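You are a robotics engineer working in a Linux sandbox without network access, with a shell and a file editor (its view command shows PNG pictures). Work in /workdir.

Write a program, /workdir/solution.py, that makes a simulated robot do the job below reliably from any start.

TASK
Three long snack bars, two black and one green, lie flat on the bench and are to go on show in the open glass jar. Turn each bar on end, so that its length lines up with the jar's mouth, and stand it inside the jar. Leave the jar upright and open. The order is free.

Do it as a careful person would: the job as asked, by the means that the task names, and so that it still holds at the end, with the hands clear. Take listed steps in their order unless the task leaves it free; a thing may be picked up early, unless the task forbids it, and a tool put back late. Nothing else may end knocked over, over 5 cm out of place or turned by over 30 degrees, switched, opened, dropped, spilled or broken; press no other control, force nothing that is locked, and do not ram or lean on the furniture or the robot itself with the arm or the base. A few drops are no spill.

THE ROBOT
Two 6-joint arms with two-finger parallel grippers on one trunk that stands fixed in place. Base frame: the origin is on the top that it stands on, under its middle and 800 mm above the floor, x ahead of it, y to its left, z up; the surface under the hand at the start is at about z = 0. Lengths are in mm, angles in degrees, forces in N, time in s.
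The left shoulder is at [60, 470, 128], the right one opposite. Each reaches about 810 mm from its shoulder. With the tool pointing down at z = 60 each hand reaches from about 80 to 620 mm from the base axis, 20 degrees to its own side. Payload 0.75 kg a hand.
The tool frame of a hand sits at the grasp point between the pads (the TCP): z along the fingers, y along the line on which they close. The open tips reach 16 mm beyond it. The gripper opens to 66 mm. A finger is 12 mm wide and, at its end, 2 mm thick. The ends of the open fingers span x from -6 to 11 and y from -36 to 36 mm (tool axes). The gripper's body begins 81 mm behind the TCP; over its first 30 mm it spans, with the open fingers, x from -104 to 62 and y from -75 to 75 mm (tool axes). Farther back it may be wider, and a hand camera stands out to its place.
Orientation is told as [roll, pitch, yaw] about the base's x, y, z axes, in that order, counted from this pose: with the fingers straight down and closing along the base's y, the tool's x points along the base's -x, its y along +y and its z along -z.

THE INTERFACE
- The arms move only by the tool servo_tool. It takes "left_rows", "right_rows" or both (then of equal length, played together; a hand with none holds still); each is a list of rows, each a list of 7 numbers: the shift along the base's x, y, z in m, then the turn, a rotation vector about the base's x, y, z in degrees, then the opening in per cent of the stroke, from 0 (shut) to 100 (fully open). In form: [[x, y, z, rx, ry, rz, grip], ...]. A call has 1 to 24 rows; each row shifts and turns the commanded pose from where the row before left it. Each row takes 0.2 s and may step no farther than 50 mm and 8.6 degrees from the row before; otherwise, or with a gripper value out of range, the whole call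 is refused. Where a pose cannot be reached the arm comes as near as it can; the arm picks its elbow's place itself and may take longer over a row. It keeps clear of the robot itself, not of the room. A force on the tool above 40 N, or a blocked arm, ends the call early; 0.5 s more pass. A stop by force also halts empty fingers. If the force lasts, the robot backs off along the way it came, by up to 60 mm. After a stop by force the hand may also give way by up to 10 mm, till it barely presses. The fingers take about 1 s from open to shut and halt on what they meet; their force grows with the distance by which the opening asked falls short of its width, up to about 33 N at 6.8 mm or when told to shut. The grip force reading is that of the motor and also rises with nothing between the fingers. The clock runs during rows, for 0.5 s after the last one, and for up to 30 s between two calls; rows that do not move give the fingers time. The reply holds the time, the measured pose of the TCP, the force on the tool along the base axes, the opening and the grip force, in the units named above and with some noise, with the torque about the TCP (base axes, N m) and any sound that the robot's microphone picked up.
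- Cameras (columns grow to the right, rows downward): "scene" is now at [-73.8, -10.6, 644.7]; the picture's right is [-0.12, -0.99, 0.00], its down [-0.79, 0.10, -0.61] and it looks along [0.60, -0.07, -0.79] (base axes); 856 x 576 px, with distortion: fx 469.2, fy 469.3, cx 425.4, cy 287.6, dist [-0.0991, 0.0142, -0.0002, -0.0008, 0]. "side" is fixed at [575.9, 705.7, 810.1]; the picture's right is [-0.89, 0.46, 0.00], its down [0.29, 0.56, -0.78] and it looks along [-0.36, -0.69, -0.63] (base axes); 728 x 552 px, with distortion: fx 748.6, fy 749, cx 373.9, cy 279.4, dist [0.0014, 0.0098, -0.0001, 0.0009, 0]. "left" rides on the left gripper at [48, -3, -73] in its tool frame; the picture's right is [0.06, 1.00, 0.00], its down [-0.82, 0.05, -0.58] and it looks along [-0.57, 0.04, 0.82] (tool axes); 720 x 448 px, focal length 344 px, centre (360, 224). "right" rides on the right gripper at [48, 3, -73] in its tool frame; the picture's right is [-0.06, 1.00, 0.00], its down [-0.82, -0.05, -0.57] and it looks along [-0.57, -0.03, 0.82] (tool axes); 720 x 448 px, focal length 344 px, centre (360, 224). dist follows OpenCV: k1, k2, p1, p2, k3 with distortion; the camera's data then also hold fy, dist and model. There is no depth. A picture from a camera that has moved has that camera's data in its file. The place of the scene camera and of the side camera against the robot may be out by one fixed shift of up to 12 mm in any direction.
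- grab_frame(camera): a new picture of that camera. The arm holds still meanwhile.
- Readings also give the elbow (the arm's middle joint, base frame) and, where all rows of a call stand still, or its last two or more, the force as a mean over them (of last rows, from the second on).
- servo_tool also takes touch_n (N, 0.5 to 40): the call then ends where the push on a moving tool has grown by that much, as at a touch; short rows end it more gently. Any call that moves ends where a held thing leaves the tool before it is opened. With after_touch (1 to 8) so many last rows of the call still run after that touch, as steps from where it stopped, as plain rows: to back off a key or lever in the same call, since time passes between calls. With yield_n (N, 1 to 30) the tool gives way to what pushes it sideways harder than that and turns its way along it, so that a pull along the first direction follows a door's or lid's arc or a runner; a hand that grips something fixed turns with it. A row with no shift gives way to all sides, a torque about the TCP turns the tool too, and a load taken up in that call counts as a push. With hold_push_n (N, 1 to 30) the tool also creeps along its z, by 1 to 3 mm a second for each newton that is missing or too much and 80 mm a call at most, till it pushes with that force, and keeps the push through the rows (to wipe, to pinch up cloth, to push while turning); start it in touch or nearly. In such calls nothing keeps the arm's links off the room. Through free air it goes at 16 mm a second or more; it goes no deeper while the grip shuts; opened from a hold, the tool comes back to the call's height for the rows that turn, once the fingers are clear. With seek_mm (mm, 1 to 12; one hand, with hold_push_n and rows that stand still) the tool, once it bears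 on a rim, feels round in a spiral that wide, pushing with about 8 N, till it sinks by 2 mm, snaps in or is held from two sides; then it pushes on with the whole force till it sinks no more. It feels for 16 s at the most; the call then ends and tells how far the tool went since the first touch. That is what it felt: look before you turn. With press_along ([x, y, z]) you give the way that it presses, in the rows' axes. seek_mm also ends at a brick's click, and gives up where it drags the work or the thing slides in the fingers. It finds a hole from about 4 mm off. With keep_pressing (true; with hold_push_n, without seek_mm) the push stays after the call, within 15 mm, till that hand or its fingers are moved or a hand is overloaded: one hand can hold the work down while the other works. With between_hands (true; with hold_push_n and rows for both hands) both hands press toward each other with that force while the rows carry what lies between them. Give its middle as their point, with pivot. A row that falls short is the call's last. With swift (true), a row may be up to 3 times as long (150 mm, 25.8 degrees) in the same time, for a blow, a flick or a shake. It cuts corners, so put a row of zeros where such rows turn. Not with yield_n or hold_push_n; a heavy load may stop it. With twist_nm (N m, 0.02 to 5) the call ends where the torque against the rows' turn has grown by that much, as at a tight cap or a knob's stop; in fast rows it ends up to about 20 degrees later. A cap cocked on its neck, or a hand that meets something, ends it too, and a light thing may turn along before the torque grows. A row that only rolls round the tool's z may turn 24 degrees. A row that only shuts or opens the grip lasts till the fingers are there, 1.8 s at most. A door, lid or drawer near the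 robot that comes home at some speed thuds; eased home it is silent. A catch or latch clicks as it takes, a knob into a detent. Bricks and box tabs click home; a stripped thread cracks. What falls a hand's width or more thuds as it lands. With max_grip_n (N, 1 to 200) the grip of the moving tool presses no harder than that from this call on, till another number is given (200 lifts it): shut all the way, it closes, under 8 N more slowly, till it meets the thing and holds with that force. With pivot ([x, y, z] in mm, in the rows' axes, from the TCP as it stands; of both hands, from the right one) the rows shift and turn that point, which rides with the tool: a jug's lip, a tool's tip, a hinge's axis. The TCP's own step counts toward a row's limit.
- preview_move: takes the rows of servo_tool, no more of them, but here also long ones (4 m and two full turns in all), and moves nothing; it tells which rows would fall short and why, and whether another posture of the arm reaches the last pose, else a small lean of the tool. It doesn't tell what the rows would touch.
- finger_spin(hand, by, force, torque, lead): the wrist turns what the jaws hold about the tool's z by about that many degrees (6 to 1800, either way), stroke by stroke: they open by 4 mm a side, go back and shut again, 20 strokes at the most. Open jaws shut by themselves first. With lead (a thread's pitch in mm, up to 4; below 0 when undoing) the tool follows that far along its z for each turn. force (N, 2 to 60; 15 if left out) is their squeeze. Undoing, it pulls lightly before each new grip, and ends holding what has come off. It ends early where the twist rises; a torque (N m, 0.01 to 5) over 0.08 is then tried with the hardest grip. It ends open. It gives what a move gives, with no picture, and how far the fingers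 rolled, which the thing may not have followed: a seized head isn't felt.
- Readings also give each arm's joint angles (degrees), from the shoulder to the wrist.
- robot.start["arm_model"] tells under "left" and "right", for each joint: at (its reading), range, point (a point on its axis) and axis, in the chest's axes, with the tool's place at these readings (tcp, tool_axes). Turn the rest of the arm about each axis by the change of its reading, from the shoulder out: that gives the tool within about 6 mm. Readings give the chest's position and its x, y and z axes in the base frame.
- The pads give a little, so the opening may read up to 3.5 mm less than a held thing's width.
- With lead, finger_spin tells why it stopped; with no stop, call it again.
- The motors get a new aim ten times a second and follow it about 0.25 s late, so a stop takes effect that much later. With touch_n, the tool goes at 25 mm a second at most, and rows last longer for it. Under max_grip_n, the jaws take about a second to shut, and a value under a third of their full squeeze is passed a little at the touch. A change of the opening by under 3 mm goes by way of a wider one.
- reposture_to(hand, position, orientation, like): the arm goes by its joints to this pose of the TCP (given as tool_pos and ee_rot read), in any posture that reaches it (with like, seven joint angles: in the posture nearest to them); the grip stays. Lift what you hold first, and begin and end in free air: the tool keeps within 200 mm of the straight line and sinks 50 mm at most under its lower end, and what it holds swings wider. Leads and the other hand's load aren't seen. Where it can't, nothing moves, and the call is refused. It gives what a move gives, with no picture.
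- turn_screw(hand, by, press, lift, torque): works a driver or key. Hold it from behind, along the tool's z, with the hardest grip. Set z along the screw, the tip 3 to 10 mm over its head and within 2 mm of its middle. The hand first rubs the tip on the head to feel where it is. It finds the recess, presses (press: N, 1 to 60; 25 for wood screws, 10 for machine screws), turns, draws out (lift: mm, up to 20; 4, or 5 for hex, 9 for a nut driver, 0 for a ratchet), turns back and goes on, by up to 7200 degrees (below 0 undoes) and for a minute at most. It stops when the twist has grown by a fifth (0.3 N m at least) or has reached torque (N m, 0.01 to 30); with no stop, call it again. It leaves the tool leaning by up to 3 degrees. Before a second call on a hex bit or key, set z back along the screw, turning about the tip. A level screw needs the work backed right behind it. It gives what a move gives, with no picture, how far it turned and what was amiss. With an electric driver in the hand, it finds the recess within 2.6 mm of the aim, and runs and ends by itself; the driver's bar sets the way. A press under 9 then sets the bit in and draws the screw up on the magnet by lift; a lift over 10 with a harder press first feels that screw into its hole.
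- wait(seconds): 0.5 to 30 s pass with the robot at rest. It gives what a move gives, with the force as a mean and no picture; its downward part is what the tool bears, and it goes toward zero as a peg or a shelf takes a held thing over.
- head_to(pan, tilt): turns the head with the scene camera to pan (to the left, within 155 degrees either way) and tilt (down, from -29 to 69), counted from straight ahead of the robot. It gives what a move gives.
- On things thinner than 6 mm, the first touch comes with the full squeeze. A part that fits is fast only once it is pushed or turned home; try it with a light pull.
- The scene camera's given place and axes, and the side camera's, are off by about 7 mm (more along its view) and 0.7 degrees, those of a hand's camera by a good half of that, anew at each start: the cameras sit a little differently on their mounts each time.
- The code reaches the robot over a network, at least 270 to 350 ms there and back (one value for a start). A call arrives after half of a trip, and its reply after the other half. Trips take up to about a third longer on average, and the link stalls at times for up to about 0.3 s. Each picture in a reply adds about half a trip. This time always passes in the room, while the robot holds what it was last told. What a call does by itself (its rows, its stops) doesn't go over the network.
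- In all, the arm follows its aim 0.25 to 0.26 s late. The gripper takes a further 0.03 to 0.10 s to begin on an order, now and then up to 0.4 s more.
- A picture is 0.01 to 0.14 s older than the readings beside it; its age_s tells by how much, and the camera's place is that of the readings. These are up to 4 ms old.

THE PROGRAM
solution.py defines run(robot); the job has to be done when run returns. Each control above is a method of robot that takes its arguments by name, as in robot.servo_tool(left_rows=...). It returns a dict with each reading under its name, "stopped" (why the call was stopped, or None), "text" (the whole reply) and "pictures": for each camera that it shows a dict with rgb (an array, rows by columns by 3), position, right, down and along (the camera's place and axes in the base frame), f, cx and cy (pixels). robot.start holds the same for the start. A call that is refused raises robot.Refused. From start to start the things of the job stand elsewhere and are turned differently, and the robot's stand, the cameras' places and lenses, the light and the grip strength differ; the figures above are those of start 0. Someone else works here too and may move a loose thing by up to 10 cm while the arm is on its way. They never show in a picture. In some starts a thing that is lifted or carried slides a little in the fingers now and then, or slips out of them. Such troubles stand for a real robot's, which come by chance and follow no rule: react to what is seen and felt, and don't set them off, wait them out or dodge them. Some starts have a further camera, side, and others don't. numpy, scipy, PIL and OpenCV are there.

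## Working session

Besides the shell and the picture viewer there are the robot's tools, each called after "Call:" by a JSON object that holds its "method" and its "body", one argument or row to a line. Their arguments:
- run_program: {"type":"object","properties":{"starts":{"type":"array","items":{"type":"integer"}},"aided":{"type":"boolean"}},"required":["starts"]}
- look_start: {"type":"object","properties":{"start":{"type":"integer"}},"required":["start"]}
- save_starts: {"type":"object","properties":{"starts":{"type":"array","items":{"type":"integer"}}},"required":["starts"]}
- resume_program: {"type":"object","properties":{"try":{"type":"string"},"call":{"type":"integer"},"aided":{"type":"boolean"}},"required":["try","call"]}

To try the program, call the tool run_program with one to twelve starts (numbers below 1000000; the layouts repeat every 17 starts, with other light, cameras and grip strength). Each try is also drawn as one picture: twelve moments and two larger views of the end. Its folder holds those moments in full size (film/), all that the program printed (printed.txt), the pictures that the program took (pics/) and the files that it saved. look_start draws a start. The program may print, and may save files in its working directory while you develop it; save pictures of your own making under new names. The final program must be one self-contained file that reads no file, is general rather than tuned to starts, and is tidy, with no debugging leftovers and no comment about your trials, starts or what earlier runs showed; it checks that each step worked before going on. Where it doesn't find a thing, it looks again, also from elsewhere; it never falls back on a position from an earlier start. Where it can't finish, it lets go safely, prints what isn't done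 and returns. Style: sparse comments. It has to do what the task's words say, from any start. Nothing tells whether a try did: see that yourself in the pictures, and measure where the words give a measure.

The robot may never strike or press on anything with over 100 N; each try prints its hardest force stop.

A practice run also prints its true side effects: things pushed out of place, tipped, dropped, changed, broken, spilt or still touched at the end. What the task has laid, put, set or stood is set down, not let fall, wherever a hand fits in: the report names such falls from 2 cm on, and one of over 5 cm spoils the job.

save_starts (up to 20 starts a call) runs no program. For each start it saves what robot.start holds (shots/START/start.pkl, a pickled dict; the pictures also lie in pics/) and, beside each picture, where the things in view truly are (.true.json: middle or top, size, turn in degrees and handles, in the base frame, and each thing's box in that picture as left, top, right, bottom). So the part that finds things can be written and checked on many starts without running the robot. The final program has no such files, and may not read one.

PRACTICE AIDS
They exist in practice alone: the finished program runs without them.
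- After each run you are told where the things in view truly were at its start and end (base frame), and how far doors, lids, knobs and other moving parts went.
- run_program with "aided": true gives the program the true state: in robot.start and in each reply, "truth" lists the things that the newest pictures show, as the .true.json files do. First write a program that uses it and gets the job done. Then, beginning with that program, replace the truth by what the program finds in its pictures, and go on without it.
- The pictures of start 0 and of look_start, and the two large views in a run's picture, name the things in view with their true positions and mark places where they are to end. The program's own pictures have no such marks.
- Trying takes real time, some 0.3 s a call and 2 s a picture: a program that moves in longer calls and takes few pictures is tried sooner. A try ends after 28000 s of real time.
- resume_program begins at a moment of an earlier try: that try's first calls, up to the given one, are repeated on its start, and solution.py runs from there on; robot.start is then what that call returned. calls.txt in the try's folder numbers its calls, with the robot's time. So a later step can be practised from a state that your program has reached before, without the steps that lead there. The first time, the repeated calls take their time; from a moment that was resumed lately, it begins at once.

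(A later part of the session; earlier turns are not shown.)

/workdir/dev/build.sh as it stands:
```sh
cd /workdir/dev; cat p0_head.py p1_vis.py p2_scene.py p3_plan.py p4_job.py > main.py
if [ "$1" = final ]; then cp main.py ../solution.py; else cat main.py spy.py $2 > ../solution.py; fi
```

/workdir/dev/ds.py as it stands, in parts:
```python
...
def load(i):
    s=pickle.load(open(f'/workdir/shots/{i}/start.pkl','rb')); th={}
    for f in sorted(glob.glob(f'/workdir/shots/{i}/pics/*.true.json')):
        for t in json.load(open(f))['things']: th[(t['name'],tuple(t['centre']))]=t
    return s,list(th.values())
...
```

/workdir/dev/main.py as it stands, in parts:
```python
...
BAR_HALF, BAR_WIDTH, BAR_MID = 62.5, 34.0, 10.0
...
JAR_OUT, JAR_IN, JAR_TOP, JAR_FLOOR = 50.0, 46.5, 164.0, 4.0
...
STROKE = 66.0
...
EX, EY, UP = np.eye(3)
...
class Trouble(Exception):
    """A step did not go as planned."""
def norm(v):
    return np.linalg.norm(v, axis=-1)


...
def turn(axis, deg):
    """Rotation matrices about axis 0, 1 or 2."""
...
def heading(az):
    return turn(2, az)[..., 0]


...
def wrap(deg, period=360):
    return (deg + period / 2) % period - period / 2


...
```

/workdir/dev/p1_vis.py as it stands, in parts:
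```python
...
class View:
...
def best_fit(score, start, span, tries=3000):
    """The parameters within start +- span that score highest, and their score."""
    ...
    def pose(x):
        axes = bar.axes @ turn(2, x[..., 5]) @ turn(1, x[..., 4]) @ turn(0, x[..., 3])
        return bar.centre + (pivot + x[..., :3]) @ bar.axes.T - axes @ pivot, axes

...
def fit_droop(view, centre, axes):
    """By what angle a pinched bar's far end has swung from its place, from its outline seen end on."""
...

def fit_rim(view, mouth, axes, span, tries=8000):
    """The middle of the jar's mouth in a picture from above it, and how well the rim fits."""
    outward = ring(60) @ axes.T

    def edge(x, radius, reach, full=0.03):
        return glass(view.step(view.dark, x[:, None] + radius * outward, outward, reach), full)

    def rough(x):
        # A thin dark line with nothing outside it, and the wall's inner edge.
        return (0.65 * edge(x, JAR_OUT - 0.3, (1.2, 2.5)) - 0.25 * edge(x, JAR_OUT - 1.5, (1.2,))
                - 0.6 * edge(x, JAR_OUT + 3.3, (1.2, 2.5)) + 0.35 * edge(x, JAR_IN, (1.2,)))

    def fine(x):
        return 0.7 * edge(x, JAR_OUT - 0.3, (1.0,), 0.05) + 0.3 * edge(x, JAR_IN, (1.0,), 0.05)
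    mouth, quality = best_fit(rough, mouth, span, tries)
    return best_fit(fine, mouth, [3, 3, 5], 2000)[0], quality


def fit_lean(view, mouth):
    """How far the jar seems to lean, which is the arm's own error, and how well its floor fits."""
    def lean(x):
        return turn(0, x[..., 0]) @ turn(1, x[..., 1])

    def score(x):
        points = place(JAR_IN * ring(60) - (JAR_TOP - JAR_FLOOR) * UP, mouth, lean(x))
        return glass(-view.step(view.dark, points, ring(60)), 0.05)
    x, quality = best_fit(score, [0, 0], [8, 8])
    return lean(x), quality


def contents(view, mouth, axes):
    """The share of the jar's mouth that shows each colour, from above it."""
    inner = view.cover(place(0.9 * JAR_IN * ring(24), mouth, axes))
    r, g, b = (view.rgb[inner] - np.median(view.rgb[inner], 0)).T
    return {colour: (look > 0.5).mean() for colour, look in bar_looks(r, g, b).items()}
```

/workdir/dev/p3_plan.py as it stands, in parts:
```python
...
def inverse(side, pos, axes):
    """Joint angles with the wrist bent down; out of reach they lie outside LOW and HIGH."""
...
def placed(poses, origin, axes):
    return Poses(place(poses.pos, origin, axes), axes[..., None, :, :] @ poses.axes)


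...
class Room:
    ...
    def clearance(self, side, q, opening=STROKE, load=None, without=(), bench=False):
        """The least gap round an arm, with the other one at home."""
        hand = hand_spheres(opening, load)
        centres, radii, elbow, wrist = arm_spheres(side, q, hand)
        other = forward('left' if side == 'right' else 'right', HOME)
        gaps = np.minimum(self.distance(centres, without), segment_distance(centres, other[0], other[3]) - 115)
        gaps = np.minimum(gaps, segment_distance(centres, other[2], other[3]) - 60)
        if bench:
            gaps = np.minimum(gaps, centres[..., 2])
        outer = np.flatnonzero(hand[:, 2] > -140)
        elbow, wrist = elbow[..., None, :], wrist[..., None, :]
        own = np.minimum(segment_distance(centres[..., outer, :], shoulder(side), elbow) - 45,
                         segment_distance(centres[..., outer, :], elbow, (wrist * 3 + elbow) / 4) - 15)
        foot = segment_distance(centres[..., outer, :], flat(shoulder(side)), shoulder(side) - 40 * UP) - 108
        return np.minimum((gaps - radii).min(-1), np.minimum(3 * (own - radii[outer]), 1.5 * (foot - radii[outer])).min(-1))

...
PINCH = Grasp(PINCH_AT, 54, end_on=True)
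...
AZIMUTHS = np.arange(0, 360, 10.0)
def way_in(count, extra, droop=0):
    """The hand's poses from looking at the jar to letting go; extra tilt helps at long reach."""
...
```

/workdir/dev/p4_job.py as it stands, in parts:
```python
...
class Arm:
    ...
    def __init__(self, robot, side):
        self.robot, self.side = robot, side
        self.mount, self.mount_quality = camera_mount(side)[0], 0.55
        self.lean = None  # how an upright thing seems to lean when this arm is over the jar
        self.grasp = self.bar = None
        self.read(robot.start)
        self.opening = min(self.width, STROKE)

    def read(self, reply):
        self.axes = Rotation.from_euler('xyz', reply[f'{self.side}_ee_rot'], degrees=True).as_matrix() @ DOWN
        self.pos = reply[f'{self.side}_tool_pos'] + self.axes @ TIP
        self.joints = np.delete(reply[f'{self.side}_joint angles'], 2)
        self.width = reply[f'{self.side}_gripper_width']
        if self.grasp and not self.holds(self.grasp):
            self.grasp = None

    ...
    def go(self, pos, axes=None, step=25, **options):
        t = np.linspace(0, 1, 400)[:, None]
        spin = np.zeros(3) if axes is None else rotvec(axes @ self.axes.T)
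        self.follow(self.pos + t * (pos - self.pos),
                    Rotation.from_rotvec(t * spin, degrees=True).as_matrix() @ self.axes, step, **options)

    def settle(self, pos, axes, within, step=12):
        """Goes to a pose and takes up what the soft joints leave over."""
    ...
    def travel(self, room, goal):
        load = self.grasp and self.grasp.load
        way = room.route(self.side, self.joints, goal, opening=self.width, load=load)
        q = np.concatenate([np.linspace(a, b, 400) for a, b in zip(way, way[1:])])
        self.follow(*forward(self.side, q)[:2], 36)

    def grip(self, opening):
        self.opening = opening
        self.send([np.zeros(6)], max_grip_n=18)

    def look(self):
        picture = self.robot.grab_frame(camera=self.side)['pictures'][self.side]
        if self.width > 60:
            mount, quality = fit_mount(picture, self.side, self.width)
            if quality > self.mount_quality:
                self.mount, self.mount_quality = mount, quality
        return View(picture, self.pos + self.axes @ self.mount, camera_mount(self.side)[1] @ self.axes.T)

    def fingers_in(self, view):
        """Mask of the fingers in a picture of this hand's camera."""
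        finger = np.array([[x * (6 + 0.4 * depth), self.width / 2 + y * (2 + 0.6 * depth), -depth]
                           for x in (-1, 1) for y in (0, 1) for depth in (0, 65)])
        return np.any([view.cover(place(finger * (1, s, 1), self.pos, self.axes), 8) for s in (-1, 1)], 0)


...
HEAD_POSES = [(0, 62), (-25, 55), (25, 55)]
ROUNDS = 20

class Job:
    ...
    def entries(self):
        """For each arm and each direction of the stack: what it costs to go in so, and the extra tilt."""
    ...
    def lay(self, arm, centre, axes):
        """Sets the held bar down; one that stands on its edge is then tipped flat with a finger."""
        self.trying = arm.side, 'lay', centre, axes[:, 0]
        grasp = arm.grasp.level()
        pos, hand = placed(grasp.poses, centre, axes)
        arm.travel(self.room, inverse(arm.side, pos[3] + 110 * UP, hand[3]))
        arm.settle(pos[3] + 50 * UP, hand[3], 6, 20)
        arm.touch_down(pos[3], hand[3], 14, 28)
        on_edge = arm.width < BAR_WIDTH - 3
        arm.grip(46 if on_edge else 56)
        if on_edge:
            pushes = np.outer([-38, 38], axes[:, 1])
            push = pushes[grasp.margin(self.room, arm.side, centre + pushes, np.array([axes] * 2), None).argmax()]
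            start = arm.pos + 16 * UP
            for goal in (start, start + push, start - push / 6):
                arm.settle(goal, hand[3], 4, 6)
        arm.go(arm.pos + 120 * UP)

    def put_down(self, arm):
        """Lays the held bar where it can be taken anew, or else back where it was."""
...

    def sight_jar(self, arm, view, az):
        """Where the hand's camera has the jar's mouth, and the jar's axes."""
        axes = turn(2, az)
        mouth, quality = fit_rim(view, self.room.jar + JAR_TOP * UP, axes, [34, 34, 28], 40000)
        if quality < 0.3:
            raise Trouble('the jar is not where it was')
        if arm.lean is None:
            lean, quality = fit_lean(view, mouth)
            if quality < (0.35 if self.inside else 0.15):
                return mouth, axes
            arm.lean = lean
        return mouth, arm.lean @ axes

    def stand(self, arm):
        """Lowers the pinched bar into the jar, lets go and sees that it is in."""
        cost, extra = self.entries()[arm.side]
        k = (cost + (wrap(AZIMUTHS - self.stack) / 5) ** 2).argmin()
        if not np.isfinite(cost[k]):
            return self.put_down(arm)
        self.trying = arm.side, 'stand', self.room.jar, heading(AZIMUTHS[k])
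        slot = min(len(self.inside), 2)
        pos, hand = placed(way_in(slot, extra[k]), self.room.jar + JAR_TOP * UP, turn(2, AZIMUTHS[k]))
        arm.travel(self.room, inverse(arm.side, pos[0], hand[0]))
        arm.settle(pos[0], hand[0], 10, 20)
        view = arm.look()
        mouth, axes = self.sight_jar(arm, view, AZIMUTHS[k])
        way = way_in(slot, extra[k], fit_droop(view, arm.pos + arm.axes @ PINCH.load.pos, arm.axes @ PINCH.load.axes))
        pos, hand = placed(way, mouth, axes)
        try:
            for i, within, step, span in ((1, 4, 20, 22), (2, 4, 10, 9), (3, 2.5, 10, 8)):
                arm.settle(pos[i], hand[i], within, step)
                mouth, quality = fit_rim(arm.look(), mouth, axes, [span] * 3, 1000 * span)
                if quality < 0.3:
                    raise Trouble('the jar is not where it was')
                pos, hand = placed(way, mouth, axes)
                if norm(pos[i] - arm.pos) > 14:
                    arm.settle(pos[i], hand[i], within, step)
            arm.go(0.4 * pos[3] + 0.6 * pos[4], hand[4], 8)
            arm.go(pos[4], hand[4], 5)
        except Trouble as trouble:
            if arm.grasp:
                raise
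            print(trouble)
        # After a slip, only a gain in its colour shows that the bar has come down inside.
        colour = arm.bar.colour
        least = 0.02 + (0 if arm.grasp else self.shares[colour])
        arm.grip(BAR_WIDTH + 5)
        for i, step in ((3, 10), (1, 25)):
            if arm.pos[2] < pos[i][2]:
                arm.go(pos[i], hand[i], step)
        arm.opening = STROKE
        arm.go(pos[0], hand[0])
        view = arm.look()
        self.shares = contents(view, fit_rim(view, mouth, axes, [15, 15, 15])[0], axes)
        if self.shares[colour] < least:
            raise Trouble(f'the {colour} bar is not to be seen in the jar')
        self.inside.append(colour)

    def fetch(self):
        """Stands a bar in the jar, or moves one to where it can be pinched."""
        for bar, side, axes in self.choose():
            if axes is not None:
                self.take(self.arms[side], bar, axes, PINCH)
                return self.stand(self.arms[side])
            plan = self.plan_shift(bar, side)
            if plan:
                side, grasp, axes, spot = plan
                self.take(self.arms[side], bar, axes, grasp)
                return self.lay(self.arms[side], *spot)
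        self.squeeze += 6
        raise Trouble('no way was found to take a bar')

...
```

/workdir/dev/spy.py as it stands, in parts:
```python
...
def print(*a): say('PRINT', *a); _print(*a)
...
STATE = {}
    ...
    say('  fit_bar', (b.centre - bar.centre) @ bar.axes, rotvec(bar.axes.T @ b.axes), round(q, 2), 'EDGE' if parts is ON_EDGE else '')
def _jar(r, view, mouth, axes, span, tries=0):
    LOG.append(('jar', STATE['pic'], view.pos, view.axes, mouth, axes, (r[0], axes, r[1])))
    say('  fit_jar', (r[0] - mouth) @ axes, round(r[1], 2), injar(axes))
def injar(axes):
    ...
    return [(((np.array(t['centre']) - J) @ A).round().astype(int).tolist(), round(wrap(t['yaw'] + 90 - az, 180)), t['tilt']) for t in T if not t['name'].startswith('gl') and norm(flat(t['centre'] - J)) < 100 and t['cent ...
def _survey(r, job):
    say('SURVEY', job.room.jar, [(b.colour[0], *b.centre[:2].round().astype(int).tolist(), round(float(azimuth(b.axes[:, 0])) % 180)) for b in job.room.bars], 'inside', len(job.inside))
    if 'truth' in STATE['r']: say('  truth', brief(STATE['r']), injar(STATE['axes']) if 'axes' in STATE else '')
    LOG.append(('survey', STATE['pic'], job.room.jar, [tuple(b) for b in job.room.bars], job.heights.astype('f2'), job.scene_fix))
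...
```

```bash
cd /workdir/dev; python - <<'E'
s=open('p4_job.py').read()
s=s.replace("""        self.lean = None  # how an upright thing seems to lean when this arm is over the jar
""","""        self.lean, self.lean_quality = np.eye(3), 0.4  # how the jar seems to lean when this arm is over it
""")
s=s.replace('''    def fingers_in(self, view):''','''    def sight_jar(self, view, mouth, span):
        """Where the hand's camera has the jar's mouth."""
        mouth, quality = fit_rim(view, mouth, self.lean, span)
        if quality < 0.3:
            raise Trouble('the jar is not where it was')
        lean, quality = fit_lean(view, mouth)
        if quality > self.lean_quality:
            self.lean, self.lean_quality = lean, quality
        return mouth

    def aim(self, way, i, mouth):
        """Where the mouth will seem to be from pose i of a way into the jar, and that pose."""
        pos, hand = placed(way, mouth, self.lean)
        # The lean is mostly an error of the wrist, which turns the view but not the path.
        drift = 0.65 * (np.eye(3) - self.lean) @ (pos[i] - self.pos)
        return mouth + drift, pos[i] + drift, hand[i]

    def fingers_in(self, view):''')
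a=s.index("    def sight_jar(self, arm, view, az):"); b=s.index("    def fetch(self):")
s=s[:a]+'''    def stand(self, arm):
        """Brings the pinched bar over the jar and stands it inside."""
        cost, extra = self.entries()[arm.side]
        k = (cost + (wrap(AZIMUTHS - self.stack) / 5) ** 2).argmin()
        if not np.isfinite(cost[k]):
            return self.put_down(arm)
        self.trying = arm.side, 'stand', self.room.jar, heading(AZIMUTHS[k])
        slot, mouth, axes = min(len(self.inside), 2), self.room.jar + JAR_TOP * UP, turn(2, AZIMUTHS[k])
        pos, hand = placed(way_in(slot, extra[k]), mouth, axes)
        arm.travel(self.room, inverse(arm.side, pos[0], hand[0]))
        arm.settle(pos[0], hand[0], 10, 20)
        view = arm.look()
        droop = fit_droop(view, arm.pos + arm.axes @ PINCH.load.pos, arm.axes @ PINCH.load.axes)
        return self.lower(arm, placed(way_in(slot, extra[k], droop), np.zeros(3), axes), arm.sight_jar(view, mouth, 34))

    def lower(self, arm, way, mouth):
        """Lowers the bar into the jar by sight, lets go and sees that it is in."""
        try:
            for i, within, step, span in ((1, 4, 20, 22), (2, 4, 10, 11), (3, 2.5, 10, 9)):
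                for _ in range(2):
                    expected, pos, hand = arm.aim(way, i, mouth)
                    arm.settle(pos, hand, within, step)
                    mouth = arm.sight_jar(arm.look(), expected, span)
                    if norm(mouth - expected) < 12:
                        break
            mouth, pos, hand = arm.aim(way, 4, mouth)
            arm.go(0.4 * arm.pos + 0.6 * pos, hand, 8)
            arm.go(pos, hand, 5)
        except Trouble as trouble:
            if arm.grasp:
                raise
            print(trouble)
        # After a slip, only a gain in its colour shows that the bar has come down inside.
        colour = arm.bar.colour
        least = 0.02 + (0 if arm.grasp else self.shares[colour])
        arm.grip(BAR_WIDTH + 5)
        for i, step, opening in ((3, 10, BAR_WIDTH + 5), (1, 25, BAR_WIDTH + 5), (0, 25, STROKE)):
            if i == 0 or arm.pos[2] < mouth[2] + way.pos[i, 2]:
                mouth, pos, hand = arm.aim(way, i, mouth)
                arm.opening = opening
                arm.go(pos, hand, step)
        view = arm.look()
        self.shares = contents(view, fit_rim(view, mouth, arm.lean, 15)[0], arm.lean)
        if self.shares[colour] < least:
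            raise Trouble(f'the {colour} bar is not to be seen in the jar')
        self.inside.append(colour)

'''+s[b:]
a=s.index("        arm.grip(46 if on_edge else 56)"); b=s.index("        arm.go(arm.pos + 120 * UP)")
s=s[:a]+'''        arm.grip(40 if on_edge else 56)
        if on_edge:
            start = arm.pos + 15 * UP
            for push in (0, 26, -26, -14):
                arm.settle(start + push * axes[:, 1], hand[3], 3, 6)
'''+s[b:]
s=s.replace("is then tipped flat with a finger","is then nudged from both sides to tip it flat")
s=s.replace("ROUNDS = 20","ROUNDS = 30")
open('p4_job.py','w').write(s)
s=open('p1_vis.py').read()
s=s.replace("def fit_rim(view, mouth, axes, span, tries=8000):","def fit_rim(view, mouth, axes, span):")
s=s.replace("best_fit(rough, mouth, span, tries)","best_fit(rough, mouth, [span, span, 0.85 * span], 1400 * span)")
s=s.replace("x, quality = best_fit(score, [0, 0], [8, 8])","x, quality = best_fit(score, [0, 0], [9, 9])")
open('p1_vis.py','w').write(s)
s=open('p3_plan.py').read()
s=s.replace("np.minimum(3 * (own - radii[outer]), 1.5 * (foot - radii[outer])).min(-1))","np.minimum(3 * (own - radii[outer]), foot - radii[outer]).min(-1))")
open('p3_plan.py','w').write(s)
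s=open('spy.py').read()
s=s.replace("def _jar(r, view, mouth, axes, span, tries=0):\n","def _jar(r, view, mouth, axes, span, tries=0):\n    axes = axes @ turn(2, STATE['job'].stack)\n")
s=s.replace("def _survey(r, job):\n","def _survey(r, job):\n    STATE['job'] = job\n")
open('spy.py','w').write(s)
E
sh build.sh; (timeout 570 python fake.py 0 1 2 3 4 5 6 7 8 > /tmp/f0.txt 2>&1 & timeout 570 python fake.py 9 10 11 12 13 14 15 16 > /tmp/f1.txt 2>&1; wait); cat /tmp/f0.txt /tmp/f1.txt
```

```text
0 OK 697 15 r:b(0,-5,66) >[ 210. -120.]@-45 r:b S0 r:b(0,-5,66) >[ 370. -280.]@-45 r:b S0 l:g(0,-5,66) >[130. 160.]@-60 r:g S0
1 OK 559 8 l:b S220 r:b(0,-5,66) >[ 290. -120.]@75 l:b S220 l:g(22,-25,52) >[290. 200.]@0 l:g S220
2 OK 638 11 r:b S10 r:b(0,-5,66) >[ 370. -280.]@135 r:b S10 l:g(0,-5,66) >[130. 160.]@-60 r:g S10
3 OK 523 5 r:g S0 r:b S0 r:b(0,-25,66) >[ 450. -360.]@150 r:b S0
4 OK 510 6 r:b S0 r:b S0 l:g(-22,-5,66) >[170. -40.]@-60 r:g S0
5 OK 559 11 LIMIT[ 56.  15.  41.   1. 122.  54.] l:g S220 r:b(0,15,66) >[370.   0.]@75 l:b S220 r:b(0,-5,66) >[370. -40.]@90 l:b S220
6 OK 524 6 r:b S10 r:b S10 l:g(0,-5,66) >[250. 240.]@-135 r:g S10
7 OK 505 8 r:b S0 r:g S0 r:b(0,-5,66) >[ 330. -200.]@-15 r:b S0
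8 OK 615 10 r:b S0 r:b(0,-5,66) >[ 130. -240.]@-30 r:b S0 l:g(0,-5,66) >[250.   0.]@30 r:g S0
9 OK 519 6 r:b S0 r:b S0 l:g(0,-5,66) >[330.  40.]@-75 r:g S0
10 OK 560 8 l:b S250 l:g(0,-25,66) >[370. 320.]@75 l:g S250 l:b(0,-5,66) >[170.  80.]@30 l:b S250
11 OK 720 13 r:b(0,15,66) >[ 410. -400.]@-45 r:b S0 r:b(0,-5,66) >[ 290. -280.]@-30 r:b S0 l:g(0,-5,66) >[290.  40.]@-150 r:g S0
12 OK 538 5 r:g S0 r:b S0 r:b(0,-5,66) >[ 330. -280.]@150 r:b S0
13 OK 688 12 r:g S0 r:b(0,-5,66) >[250. -40.]@-150 r:b S0 r:b(0,-40,66) >[370.   0.]@180 r:b S0
14 OK 525 6 l:b S0 l:b S0 l:g(0,-25,66) >[250. 120.]@180 l:g S0
15 OK 507 7 r:b S0 r:b S0 l:g(0,-5,66) >[290.   0.]@-60 r:g S0
16 OK 490 8 l:b S270 l:g S270 l:b(0,-5,66) >[410. 120.]@-165 l:b S270
```

Call:
{"method": "run_program", "body": {
  "starts": [1070,1054,1062,1069,1067,1059],
  "aided": true
}}

```text
start 1070: the program ran to its end; ended at 353 s after 128 calls; force stops 0; side effects: none; picture: runs/028_start1070/film.png
truly, at the start (base frame, mm): sesame bar middle [163.0, 130.0, 10.0], turned -116.0 degrees; glass storage jar middle [179.0, 283.0, 82.0], turned 23.0 degrees; pea stick pack middle [242.0, 436.0, 10.0], turned 128.0 degrees; sesame bar middle [413.0, 103.0, 10.0], turned 2.0 degrees; power key of the label printer middle [280.0, -482.0, 89.0], slid to -0.0 (shut 0.0, open 2.0); green sweets key of the label printer middle [280.0, -520.0, 89.0], slid to -0.0 (shut 0.0, open 2.0); lid of the label printer middle [374.0, -520.0, 92.0], turned to -0.0 degrees (shut 0.0, open 105.0); purple sweets key of the label printer middle [280.0, -558.0, 89.0], slid to -0.0 (shut 0.0, open 2.0); label roll middle [372.0, -520.0, 61.0], turned -90.0 degrees; label printer middle [323.0, -520.0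, 44.0], turned -90.0 degrees; shop scale tare button middle [226.0, -290.0, 64.0], slid to -0.0 (shut 0.0, open 2.0); shop scale middle [370.0, -230.0, 210.0], turned -90.0 degrees; label printer cord middle [609.0, -571.0, 24.0]; lid middle [550.0, 320.0, 13.0], turned -90.0 degrees
truly, at the end (base frame, mm): sesame bar middle [175.0, 260.0, 66.0], turned 5.0 degrees; glass storage jar middle [173.0, 287.0, 82.0], turned 22.0 degrees; pea stick pack middle [175.0, 281.0, 66.0], turned 5.0 degrees; sesame bar middle [179.0, 305.0, 64.0], turned -178.0 degrees; power key of the label printer middle [280.0, -482.0, 89.0], slid to -0.0 (shut 0.0, open 2.0); green sweets key of the label printer middle [280.0, -520.0, 89.0], slid to -0.0 (shut 0.0, open 2.0); lid of the label printer middle [374.0, -520.0, 92.0], turned to -0.0 degrees (shut 0.0, open 105.0); purple sweets key of the label printer middle [280.0, -558.0, 89.0], slid to -0.0 (shut 0.0, open 2.0); label roll middle [372.0, -520.0, 61.0], turned -90.0 degrees; label printer middle [323.0, -520.0, 44.0], turned -90.0 degrees; shop scale tare button middle [226.0, -290.0, 64.0], slid to -0.0 (shut 0.0, open 2.0); tub with the white lid middle [606.0, 620.0, 463.0], turned -90.0 degrees; shop scale middle [370.0, -230.0, 210.0], turned -90.0 degrees; white tub lid middle [606.0, 620.0, 494.0], turned -90.0 degrees; purple tub lid middle [268.0, 730.0, 64.0], turned -90.0 degrees; tub with the purple lid middle [268.0, 730.0, 33.0], turned -90.0 degrees
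truly, parts that move: power key of the label printer slides from 0 (shut) to 2 (open) mm: -0 at the start, -0 to -0 on the way, -0 at the end; green sweets key of the label printer slides from 0 (shut) to 2 (open) mm: -0 at the start, -0 to -0 on the way, -0 at the end; lid of the label printer turns from 0 (shut) to 105 (open) degrees: -0 at the start, -0 to -0 on the way, -0 at the end; purple sweets key of the label printer slides from 0 (shut) to 2 (open) mm: -0 at the start, -0 to -0 on the way, -0 at the end; shop scale tare button slides from 0 (shut) to 2 (open) mm: -0 at the start, -0 to -0 on the way, -0 at the end
the left arm stopped: stopped in row 2 (left hand): the held thing left the tool; the commanded pose is now the measured one

start 1054: the program ran to its end; ended at 379 s after 141 calls; force stops 0; side effects: none; picture: runs/028_start1054/film.png
truly, at the start (base frame, mm): sesame bar middle [213.0, -105.0, 10.0], turned -85.0 degrees; glass storage jar middle [394.0, -43.0, 82.0], turned 170.0 degrees; pea stick pack middle [247.0, 219.0, 10.0], turned -143.0 degrees; sesame bar middle [293.0, -361.0, 10.0], turned 106.0 degrees; stock card middle [586.0, 530.0, 430.0], turned -90.0 degrees; purple tub lid middle [370.0, 364.0, 64.0], turned -90.0 degrees; green tub lid middle [230.0, 364.0, 64.0], turned -90.0 degrees; ink pad middle [606.0, 375.0, 438.0], turned -90.0 degrees; spray bottle trigger middle [403.0, 750.0, 225.0], turned to -0.0 degrees (shut 0.0, open 20.0); sweet scoop middle [300.0, 499.0, 21.0], turned 2.0 degrees; tub with the purple lid middle [370.0, 364.0, 33.0], turned -90.0 degrees; tub with the green lid middle [230.0, 364.0, 33.0], turned -90.0 degrees; tongs middle [326.0, 590.0, 15.0],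 turned 0.0 degrees; rubber stamp middle [606.0, 680.0, 469.0], turned -90.0 degrees; spray bottle middle [440.0, 750.0, 135.0], turned 0.0 degrees; tub with the white lid middle [606.0, 220.0, 463.0], turned -90.0 degrees
truly, at the end (base frame, mm): sesame bar middle [415.0, -30.0, 66.0], turned 111.0 degrees; glass storage jar middle [390.0, -42.0, 82.0], turned 172.0 degrees; pea stick pack middle [362.0, -34.0, 67.0], turned -147.0 degrees; sesame bar middle [388.0, -51.0, 58.0], turned -69.0 degrees; stock card middle [586.0, 530.0, 430.0], turned -90.0 degrees; ink pad middle [606.0, 375.0, 438.0], turned -90.0 degrees; purple tub lid middle [370.0, 364.0, 64.0], turned -90.0 degrees; green tub lid middle [230.0, 364.0, 64.0], turned -90.0 degrees; spray bottle trigger middle [403.0, 750.0, 225.0], turned to -0.0 degrees (shut 0.0, open 20.0); shop scale middle [370.0, -630.0, 210.0], turned -90.0 degrees; sweet scoop middle [300.0, 499.0, 21.0], turned 2.0 degrees; tub with the purple lid middle [370.0, 364.0, 33.0], turned -90.0 degrees; tub with the green lid middle [230.0, 364.0, 33.0], turned -90.0 degrees; tongs middle [326.0, 590.0, 15.0], turned 0.0 degrees; shop scale tare button middle [226.0, -690.0, 64.0], slid to -0.0 (shut 0.0, open 2.0); rubber stamp middle [606.0, 680.0, 469.0], turned -90.0 degrees
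truly, parts that move: spray bottle trigger turns from 0 (shut) to 20 (open) degrees: -0 at the start, -0 to -0 on the way, -0 at the end; shop scale tare button slides from 0 (shut) to 2 (open) mm: -0 at the start, -0 to -0 on the way, -0 at the end; top drawer slides from 0 (shut) to 695 (open) mm: 0 at the start, 0 to 0 on the way, 0 at the end; second drawer slides from 0 (shut) to 695 (open) mm: 0 at the start, 0 to 0 on the way, 0 at the end

start 1062: the program ran to its end; ended at 438 s after 159 calls; force stops 0; side effects: none; picture: runs/028_start1062/film.png
truly, at the start (base frame, mm): sesame bar middle [148.0, -268.0, 10.0], turned -167.0 degrees; glass storage jar middle [263.0, -160.0, 82.0], turned 127.0 degrees; pea stick pack middle [245.0, 13.0, 10.0], turned 156.0 degrees; sesame bar middle [432.0, -349.0, 10.0], turned -98.0 degrees; stock card middle [586.0, 530.0, 430.0], turned -90.0 degrees; sweet scoop middle [300.0, 396.0, 21.0], turned 2.0 degrees; ink pad middle [606.0, 375.0, 438.0], turned -90.0 degrees; tongs middle [326.0, 590.0, 15.0], turned 0.0 degrees; purple tub lid middle [370.0, 261.0, 64.0], turned -90.0 degrees; green tub lid middle [230.0, 261.0, 64.0], turned -90.0 degrees; tub with the purple lid middle [370.0, 261.0, 33.0], turned -90.0 degrees; tub with the green lid middle [230.0, 261.0, 33.0], turned -90.0 degrees; spray bottle middle [440.0, 750.0, 135.0], turned 0.0 degrees; tub with the white lid middle [606.0, 220.0, 463.0], turned -90.0 degrees; white tub lid middle [606.0, 220.0, 494.0], turned -90.0 degrees; shop scale middle [370.0, -630.0, 210.0], turned -90.0 degrees
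truly, at the end (base frame, mm): sesame bar middle [251.0, -167.0, 67.0], turned 81.0 degrees; glass storage jar middle [263.0, -165.0, 82.0], turned 124.0 degrees; pea stick pack middle [272.0, -169.0, 67.0], turned -99.0 degrees; sesame bar middle [294.0, -167.0, 67.0], turned 85.0 degrees; ink pad middle [606.0, 375.0, 438.0], turned -90.0 degrees; shop scale middle [370.0, -630.0, 210.0], turned -90.0 degrees; sweet scoop middle [300.0, 396.0, 21.0], turned 2.0 degrees; shop scale tare button middle [226.0, -690.0, 64.0], slid to -0.0 (shut 0.0, open 2.0); purple tub lid middle [370.0, 261.0, 64.0], turned -90.0 degrees; green tub lid middle [230.0, 261.0, 64.0], turned -90.0 degrees; tongs middle [326.0, 590.0, 15.0], turned 0.0 degrees; tub with the white lid middle [606.0, 220.0, 463.0], turned -90.0 degrees; tub with the purple lid middle [370.0, 261.0, 33.0], turned -90.0 degrees; tub with the green lid middle [230.0, 261.0, 33.0], turned -90.0 degrees; spray bottle middle [440.0, 750.0, 135.0], turned 0.0 degrees
truly, parts that move: shop scale tare button slides from 0 (shut) to 2 (open) mm: -0 at the start, -0 to -0 on the way, -0 at the end; top drawer slides from 0 (shut) to 695 (open) mm: 0 at the start, 0 to 0 on the way, 0 at the end; spray bottle trigger turns from 0 (shut) to 20 (open) degrees: -0 at the start, -0 to -0 on the way, -0 at the end; left bench cupboard door turns from 0 (shut) to 108 (open) degrees: 0 at the start, 0 to 0 on the way, 0 at the end
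the fingers missed the black bar

start 1069: the program ran to its end; ended at 444 s after 153 calls; force stops 0; side effects: none; picture: runs/028_start1069/film.png
truly, at the start (base frame, mm): sesame bar middle [168.0, -232.0, 10.0], turned 92.0 degrees; glass storage jar middle [196.0, -145.0, 82.0], turned -88.0 degrees; pea stick pack middle [304.0, 88.0, 10.0], turned -133.0 degrees; sesame bar middle [437.0, -391.0, 10.0], turned 25.0 degrees; stock card middle [586.0, 530.0, 430.0], turned -90.0 degrees; spray bottle trigger middle [403.0, 750.0, 225.0], turned to -0.0 degrees (shut 0.0, open 20.0); ink pad middle [606.0, 375.0, 438.0], turned -90.0 degrees; sweet scoop middle [300.0, 377.0, 21.0], turned 2.0 degrees; tongs middle [326.0, 590.0, 15.0], turned 0.0 degrees; purple tub lid middle [370.0, 242.0, 64.0], turned -90.0 degrees; green tub lid middle [230.0, 242.0, 64.0], turned -90.0 degrees; tub with the purple lid middle [370.0, 242.0, 33.0], turned -90.0 degrees; tub with the green lid middle [230.0, 242.0, 33.0], turned -90.0 degrees; spray bottle middle [440.0, 750.0, 135.0], turned 0.0 degrees; rubber stamp middle [606.0, 680.0, 469.0], turned -90.0 degrees; tub with the white lid middle [606.0, 220.0, 463.0], turned -90.0 degrees
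truly, at the end (base frame, mm): sesame bar middle [180.0, -144.0, 66.0], turned -79.0 degrees; glass storage jar middle [194.0, -143.0, 82.0], turned -87.0 degrees; pea stick pack middle [201.0, -137.0, 66.0], turned -81.0 degrees; sesame bar middle [222.0, -139.0, 66.0], turned -81.0 degrees; stock card middle [586.0, 530.0, 430.0], turned -90.0 degrees; ink pad middle [606.0, 375.0, 438.0], turned -90.0 degrees; shop scale middle [370.0, -630.0, 210.0], turned -90.0 degrees; spray bottle trigger middle [403.0, 750.0, 225.0], turned to -0.0 degrees (shut 0.0, open 20.0); sweet scoop middle [300.0, 377.0, 21.0], turned 2.0 degrees; shop scale tare button middle [226.0, -690.0, 64.0], slid to -0.0 (shut 0.0, open 2.0); tongs middle [326.0, 590.0, 15.0], turned 0.0 degrees; purple tub lid middle [370.0, 242.0, 64.0], turned -90.0 degrees; green tub lid middle [230.0, 242.0, 64.0], turned -90.0 degrees; rubber stamp middle [606.0, 680.0, 469.0], turned -90.0 degrees; tub with the white lid middle [606.0, 220.0, 463.0], turned -90.0 degrees; tub with the purple lid middle [370.0, 242.0, 33.0], turned -90.0 degrees
truly, parts that move: spray bottle trigger turns from 0 (shut) to 20 (open) degrees: -0 at the start, -0 to -0 on the way, -0 at the end; shop scale tare button slides from 0 (shut) to 2 (open) mm: -0 at the start, -0 to -0 on the way, -0 at the end
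the black bar is not where it was
the black bar is not where it was

start 1067: the program ran to its end; ended at 439 s after 155 calls; force stops 0; side effects: none; picture: runs/028_start1067/film.png
truly, at the start (base frame, mm): sesame bar middle [171.0, -284.0, 10.0], turned 113.0 degrees; glass storage jar middle [300.0, -205.0, 82.0], turned 91.0 degrees; pea stick pack middle [300.0, 10.0, 10.0], turned 116.0 degrees; sesame bar middle [487.0, -381.0, 10.0], turned -123.0 degrees; sweet scoop middle [300.0, 363.0, 21.0], turned 2.0 degrees; tongs middle [326.0, 590.0, 15.0], turned 0.0 degrees; purple tub lid middle [370.0, 228.0, 64.0], turned -90.0 degrees; green tub lid middle [230.0, 228.0, 64.0], turned -90.0 degrees; spray bottle middle [440.0, 750.0, 135.0], turned 0.0 degrees; tub with the purple lid middle [370.0, 228.0, 33.0], turned -90.0 degrees; tub with the green lid middle [230.0, 228.0, 33.0], turned -90.0 degrees; tub with the white lid middle [606.0, 220.0, 463.0], turned -90.0 degrees; shop scale middle [370.0, -630.0, 210.0], turned -90.0 degrees; top drawer middle [241.0, 548.0, -112.0], slid to 0.0 (shut 0.0, open 695.0)
truly, at the end (base frame, mm): sesame bar middle [280.0, -222.0, 65.0], turned -86.0 degrees; glass storage jar middle [296.0, -208.0, 82.0], turned 90.0 degrees; pea stick pack middle [323.0, -213.0, 66.0], turned -100.0 degrees; sesame bar middle [303.0, -208.0, 66.0], turned 80.0 degrees; spray bottle trigger middle [403.0, 750.0, 225.0], turned to -0.0 degrees (shut 0.0, open 20.0); shop scale middle [370.0, -630.0, 210.0], turned -90.0 degrees; sweet scoop middle [300.0, 363.0, 21.0], turned 2.0 degrees; tongs middle [326.0, 590.0, 15.0], turned 0.0 degrees; purple tub lid middle [370.0, 228.0, 64.0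], turned -90.0 degrees; green tub lid middle [230.0, 228.0, 64.0], turned -90.0 degrees; shop scale tare button middle [226.0, -690.0, 64.0], slid to -0.0 (shut 0.0, open 2.0); spray bottle middle [440.0, 750.0, 135.0], turned 0.0 degrees; tub with the purple lid middle [370.0, 228.0, 33.0], turned -90.0 degrees; tub with the green lid middle [230.0, 228.0, 33.0], turned -90.0 degrees; top drawer middle [241.0, 548.0, -112.0], slid to 0.0 (shut 0.0, open 695.0)
truly, parts that move: top drawer slides from 0 (shut) to 695 (open) mm: 0 at the start, 0 to 0 on the way, 0 at the end; shop scale tare button slides from 0 (shut) to 2 (open) mm: -0 at the start, -0 to -0 on the way, -0 at the end; spray bottle trigger turns from 0 (shut) to 20 (open) degrees: -0 at the start, -0 to -0 on the way, -0 at the end
the fingers missed the black bar

start 1059: the program ran to its end; ended at 378 s after 146 calls; force stops 0; side effects: none; picture: runs/028_start1059/film.png
truly, at the start (base frame, mm): sesame bar middle [351.0, -113.0, 10.0], turned 156.0 degrees; glass storage jar middle [191.0, -20.0, 82.0], turned -6.0 degrees; pea stick pack middle [369.0, 246.0, 10.0], turned -70.0 degrees; sesame bar middle [407.0, -261.0, 10.0], turned -168.0 degrees; purple tub lid middle [370.0, 412.0, 64.0], turned -90.0 degrees; green tub lid middle [230.0, 412.0, 64.0], turned -90.0 degrees; ink pad middle [606.0, 425.0, 438.0], turned -90.0 degrees; tub with the purple lid middle [370.0, 412.0, 33.0], turned -90.0 degrees; tub with the green lid middle [230.0, 412.0, 33.0], turned -90.0 degrees; stock card middle [586.0, 580.0, 430.0], turned -90.0 degrees; sweet scoop middle [300.0, 547.0, 21.0], turned 2.0 degrees; tongs middle [326.0, 640.0, 15.0], turned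 0.0 degrees; spray bottle trigger middle [404.0, 800.0, 225.0], turned to -0.0 degrees (shut 0.0, open 20.0); tub with the white lid middle [606.0, 270.0, 463.0], turned -90.0 degrees; steel mixing bowl middle [580.0, 442.0, 40.0], turned -90.0 degrees; white tub lid middle [606.0, 270.0, 494.0], turned -90.0 degrees
truly, at the end (base frame, mm): sesame bar middle [186.0, -22.0, 66.0], turned -39.0 degrees; glass storage jar middle [190.0, -17.0, 82.0], turned -5.0 degrees; pea stick pack middle [173.0, -39.0, 66.0], turned -39.0 degrees; sesame bar middle [208.0, -6.0, 64.0], turned -58.0 degrees; purple tub lid middle [370.0, 412.0, 64.0], turned -90.0 degrees; green tub lid middle [230.0, 412.0, 64.0], turned -90.0 degrees; ink pad middle [606.0, 425.0, 438.0], turned -90.0 degrees; stock card middle [586.0, 580.0, 430.0], turned -90.0 degrees; shop scale middle [370.0, -580.0, 210.0], turned -90.0 degrees; tub with the purple lid middle [370.0, 412.0, 33.0], turned -90.0 degrees; tub with the green lid middle [230.0, 412.0, 33.0], turned -90.0 degrees; sweet scoop middle [300.0, 547.0, 21.0], turned 2.0 degrees; shop scale tare button middle [226.0, -640.0, 64.0], slid to -0.0 (shut 0.0, open 2.0); spray bottle trigger middle [404.0, 800.0, 225.0], turned to -0.0 degrees (shut 0.0, open 20.0); tongs middle [326.0, 640.0, 15.0], turned 0.0 degrees; tub with the white lid middle [606.0, 270.0, 463.0], turned -90.0 degrees
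truly, parts that move: spray bottle trigger turns from 0 (shut) to 20 (open) degrees: -0 at the start, -0 to -0 on the way, -0 at the end; shop scale tare button slides from 0 (shut) to 2 (open) mm: -0 at the start, -0 to -0 on the way, -0 at the end; top drawer slides from 0 (shut) to 695 (open) mm: 0 at the start, 0 to 0 on the way, 0 at the end
```

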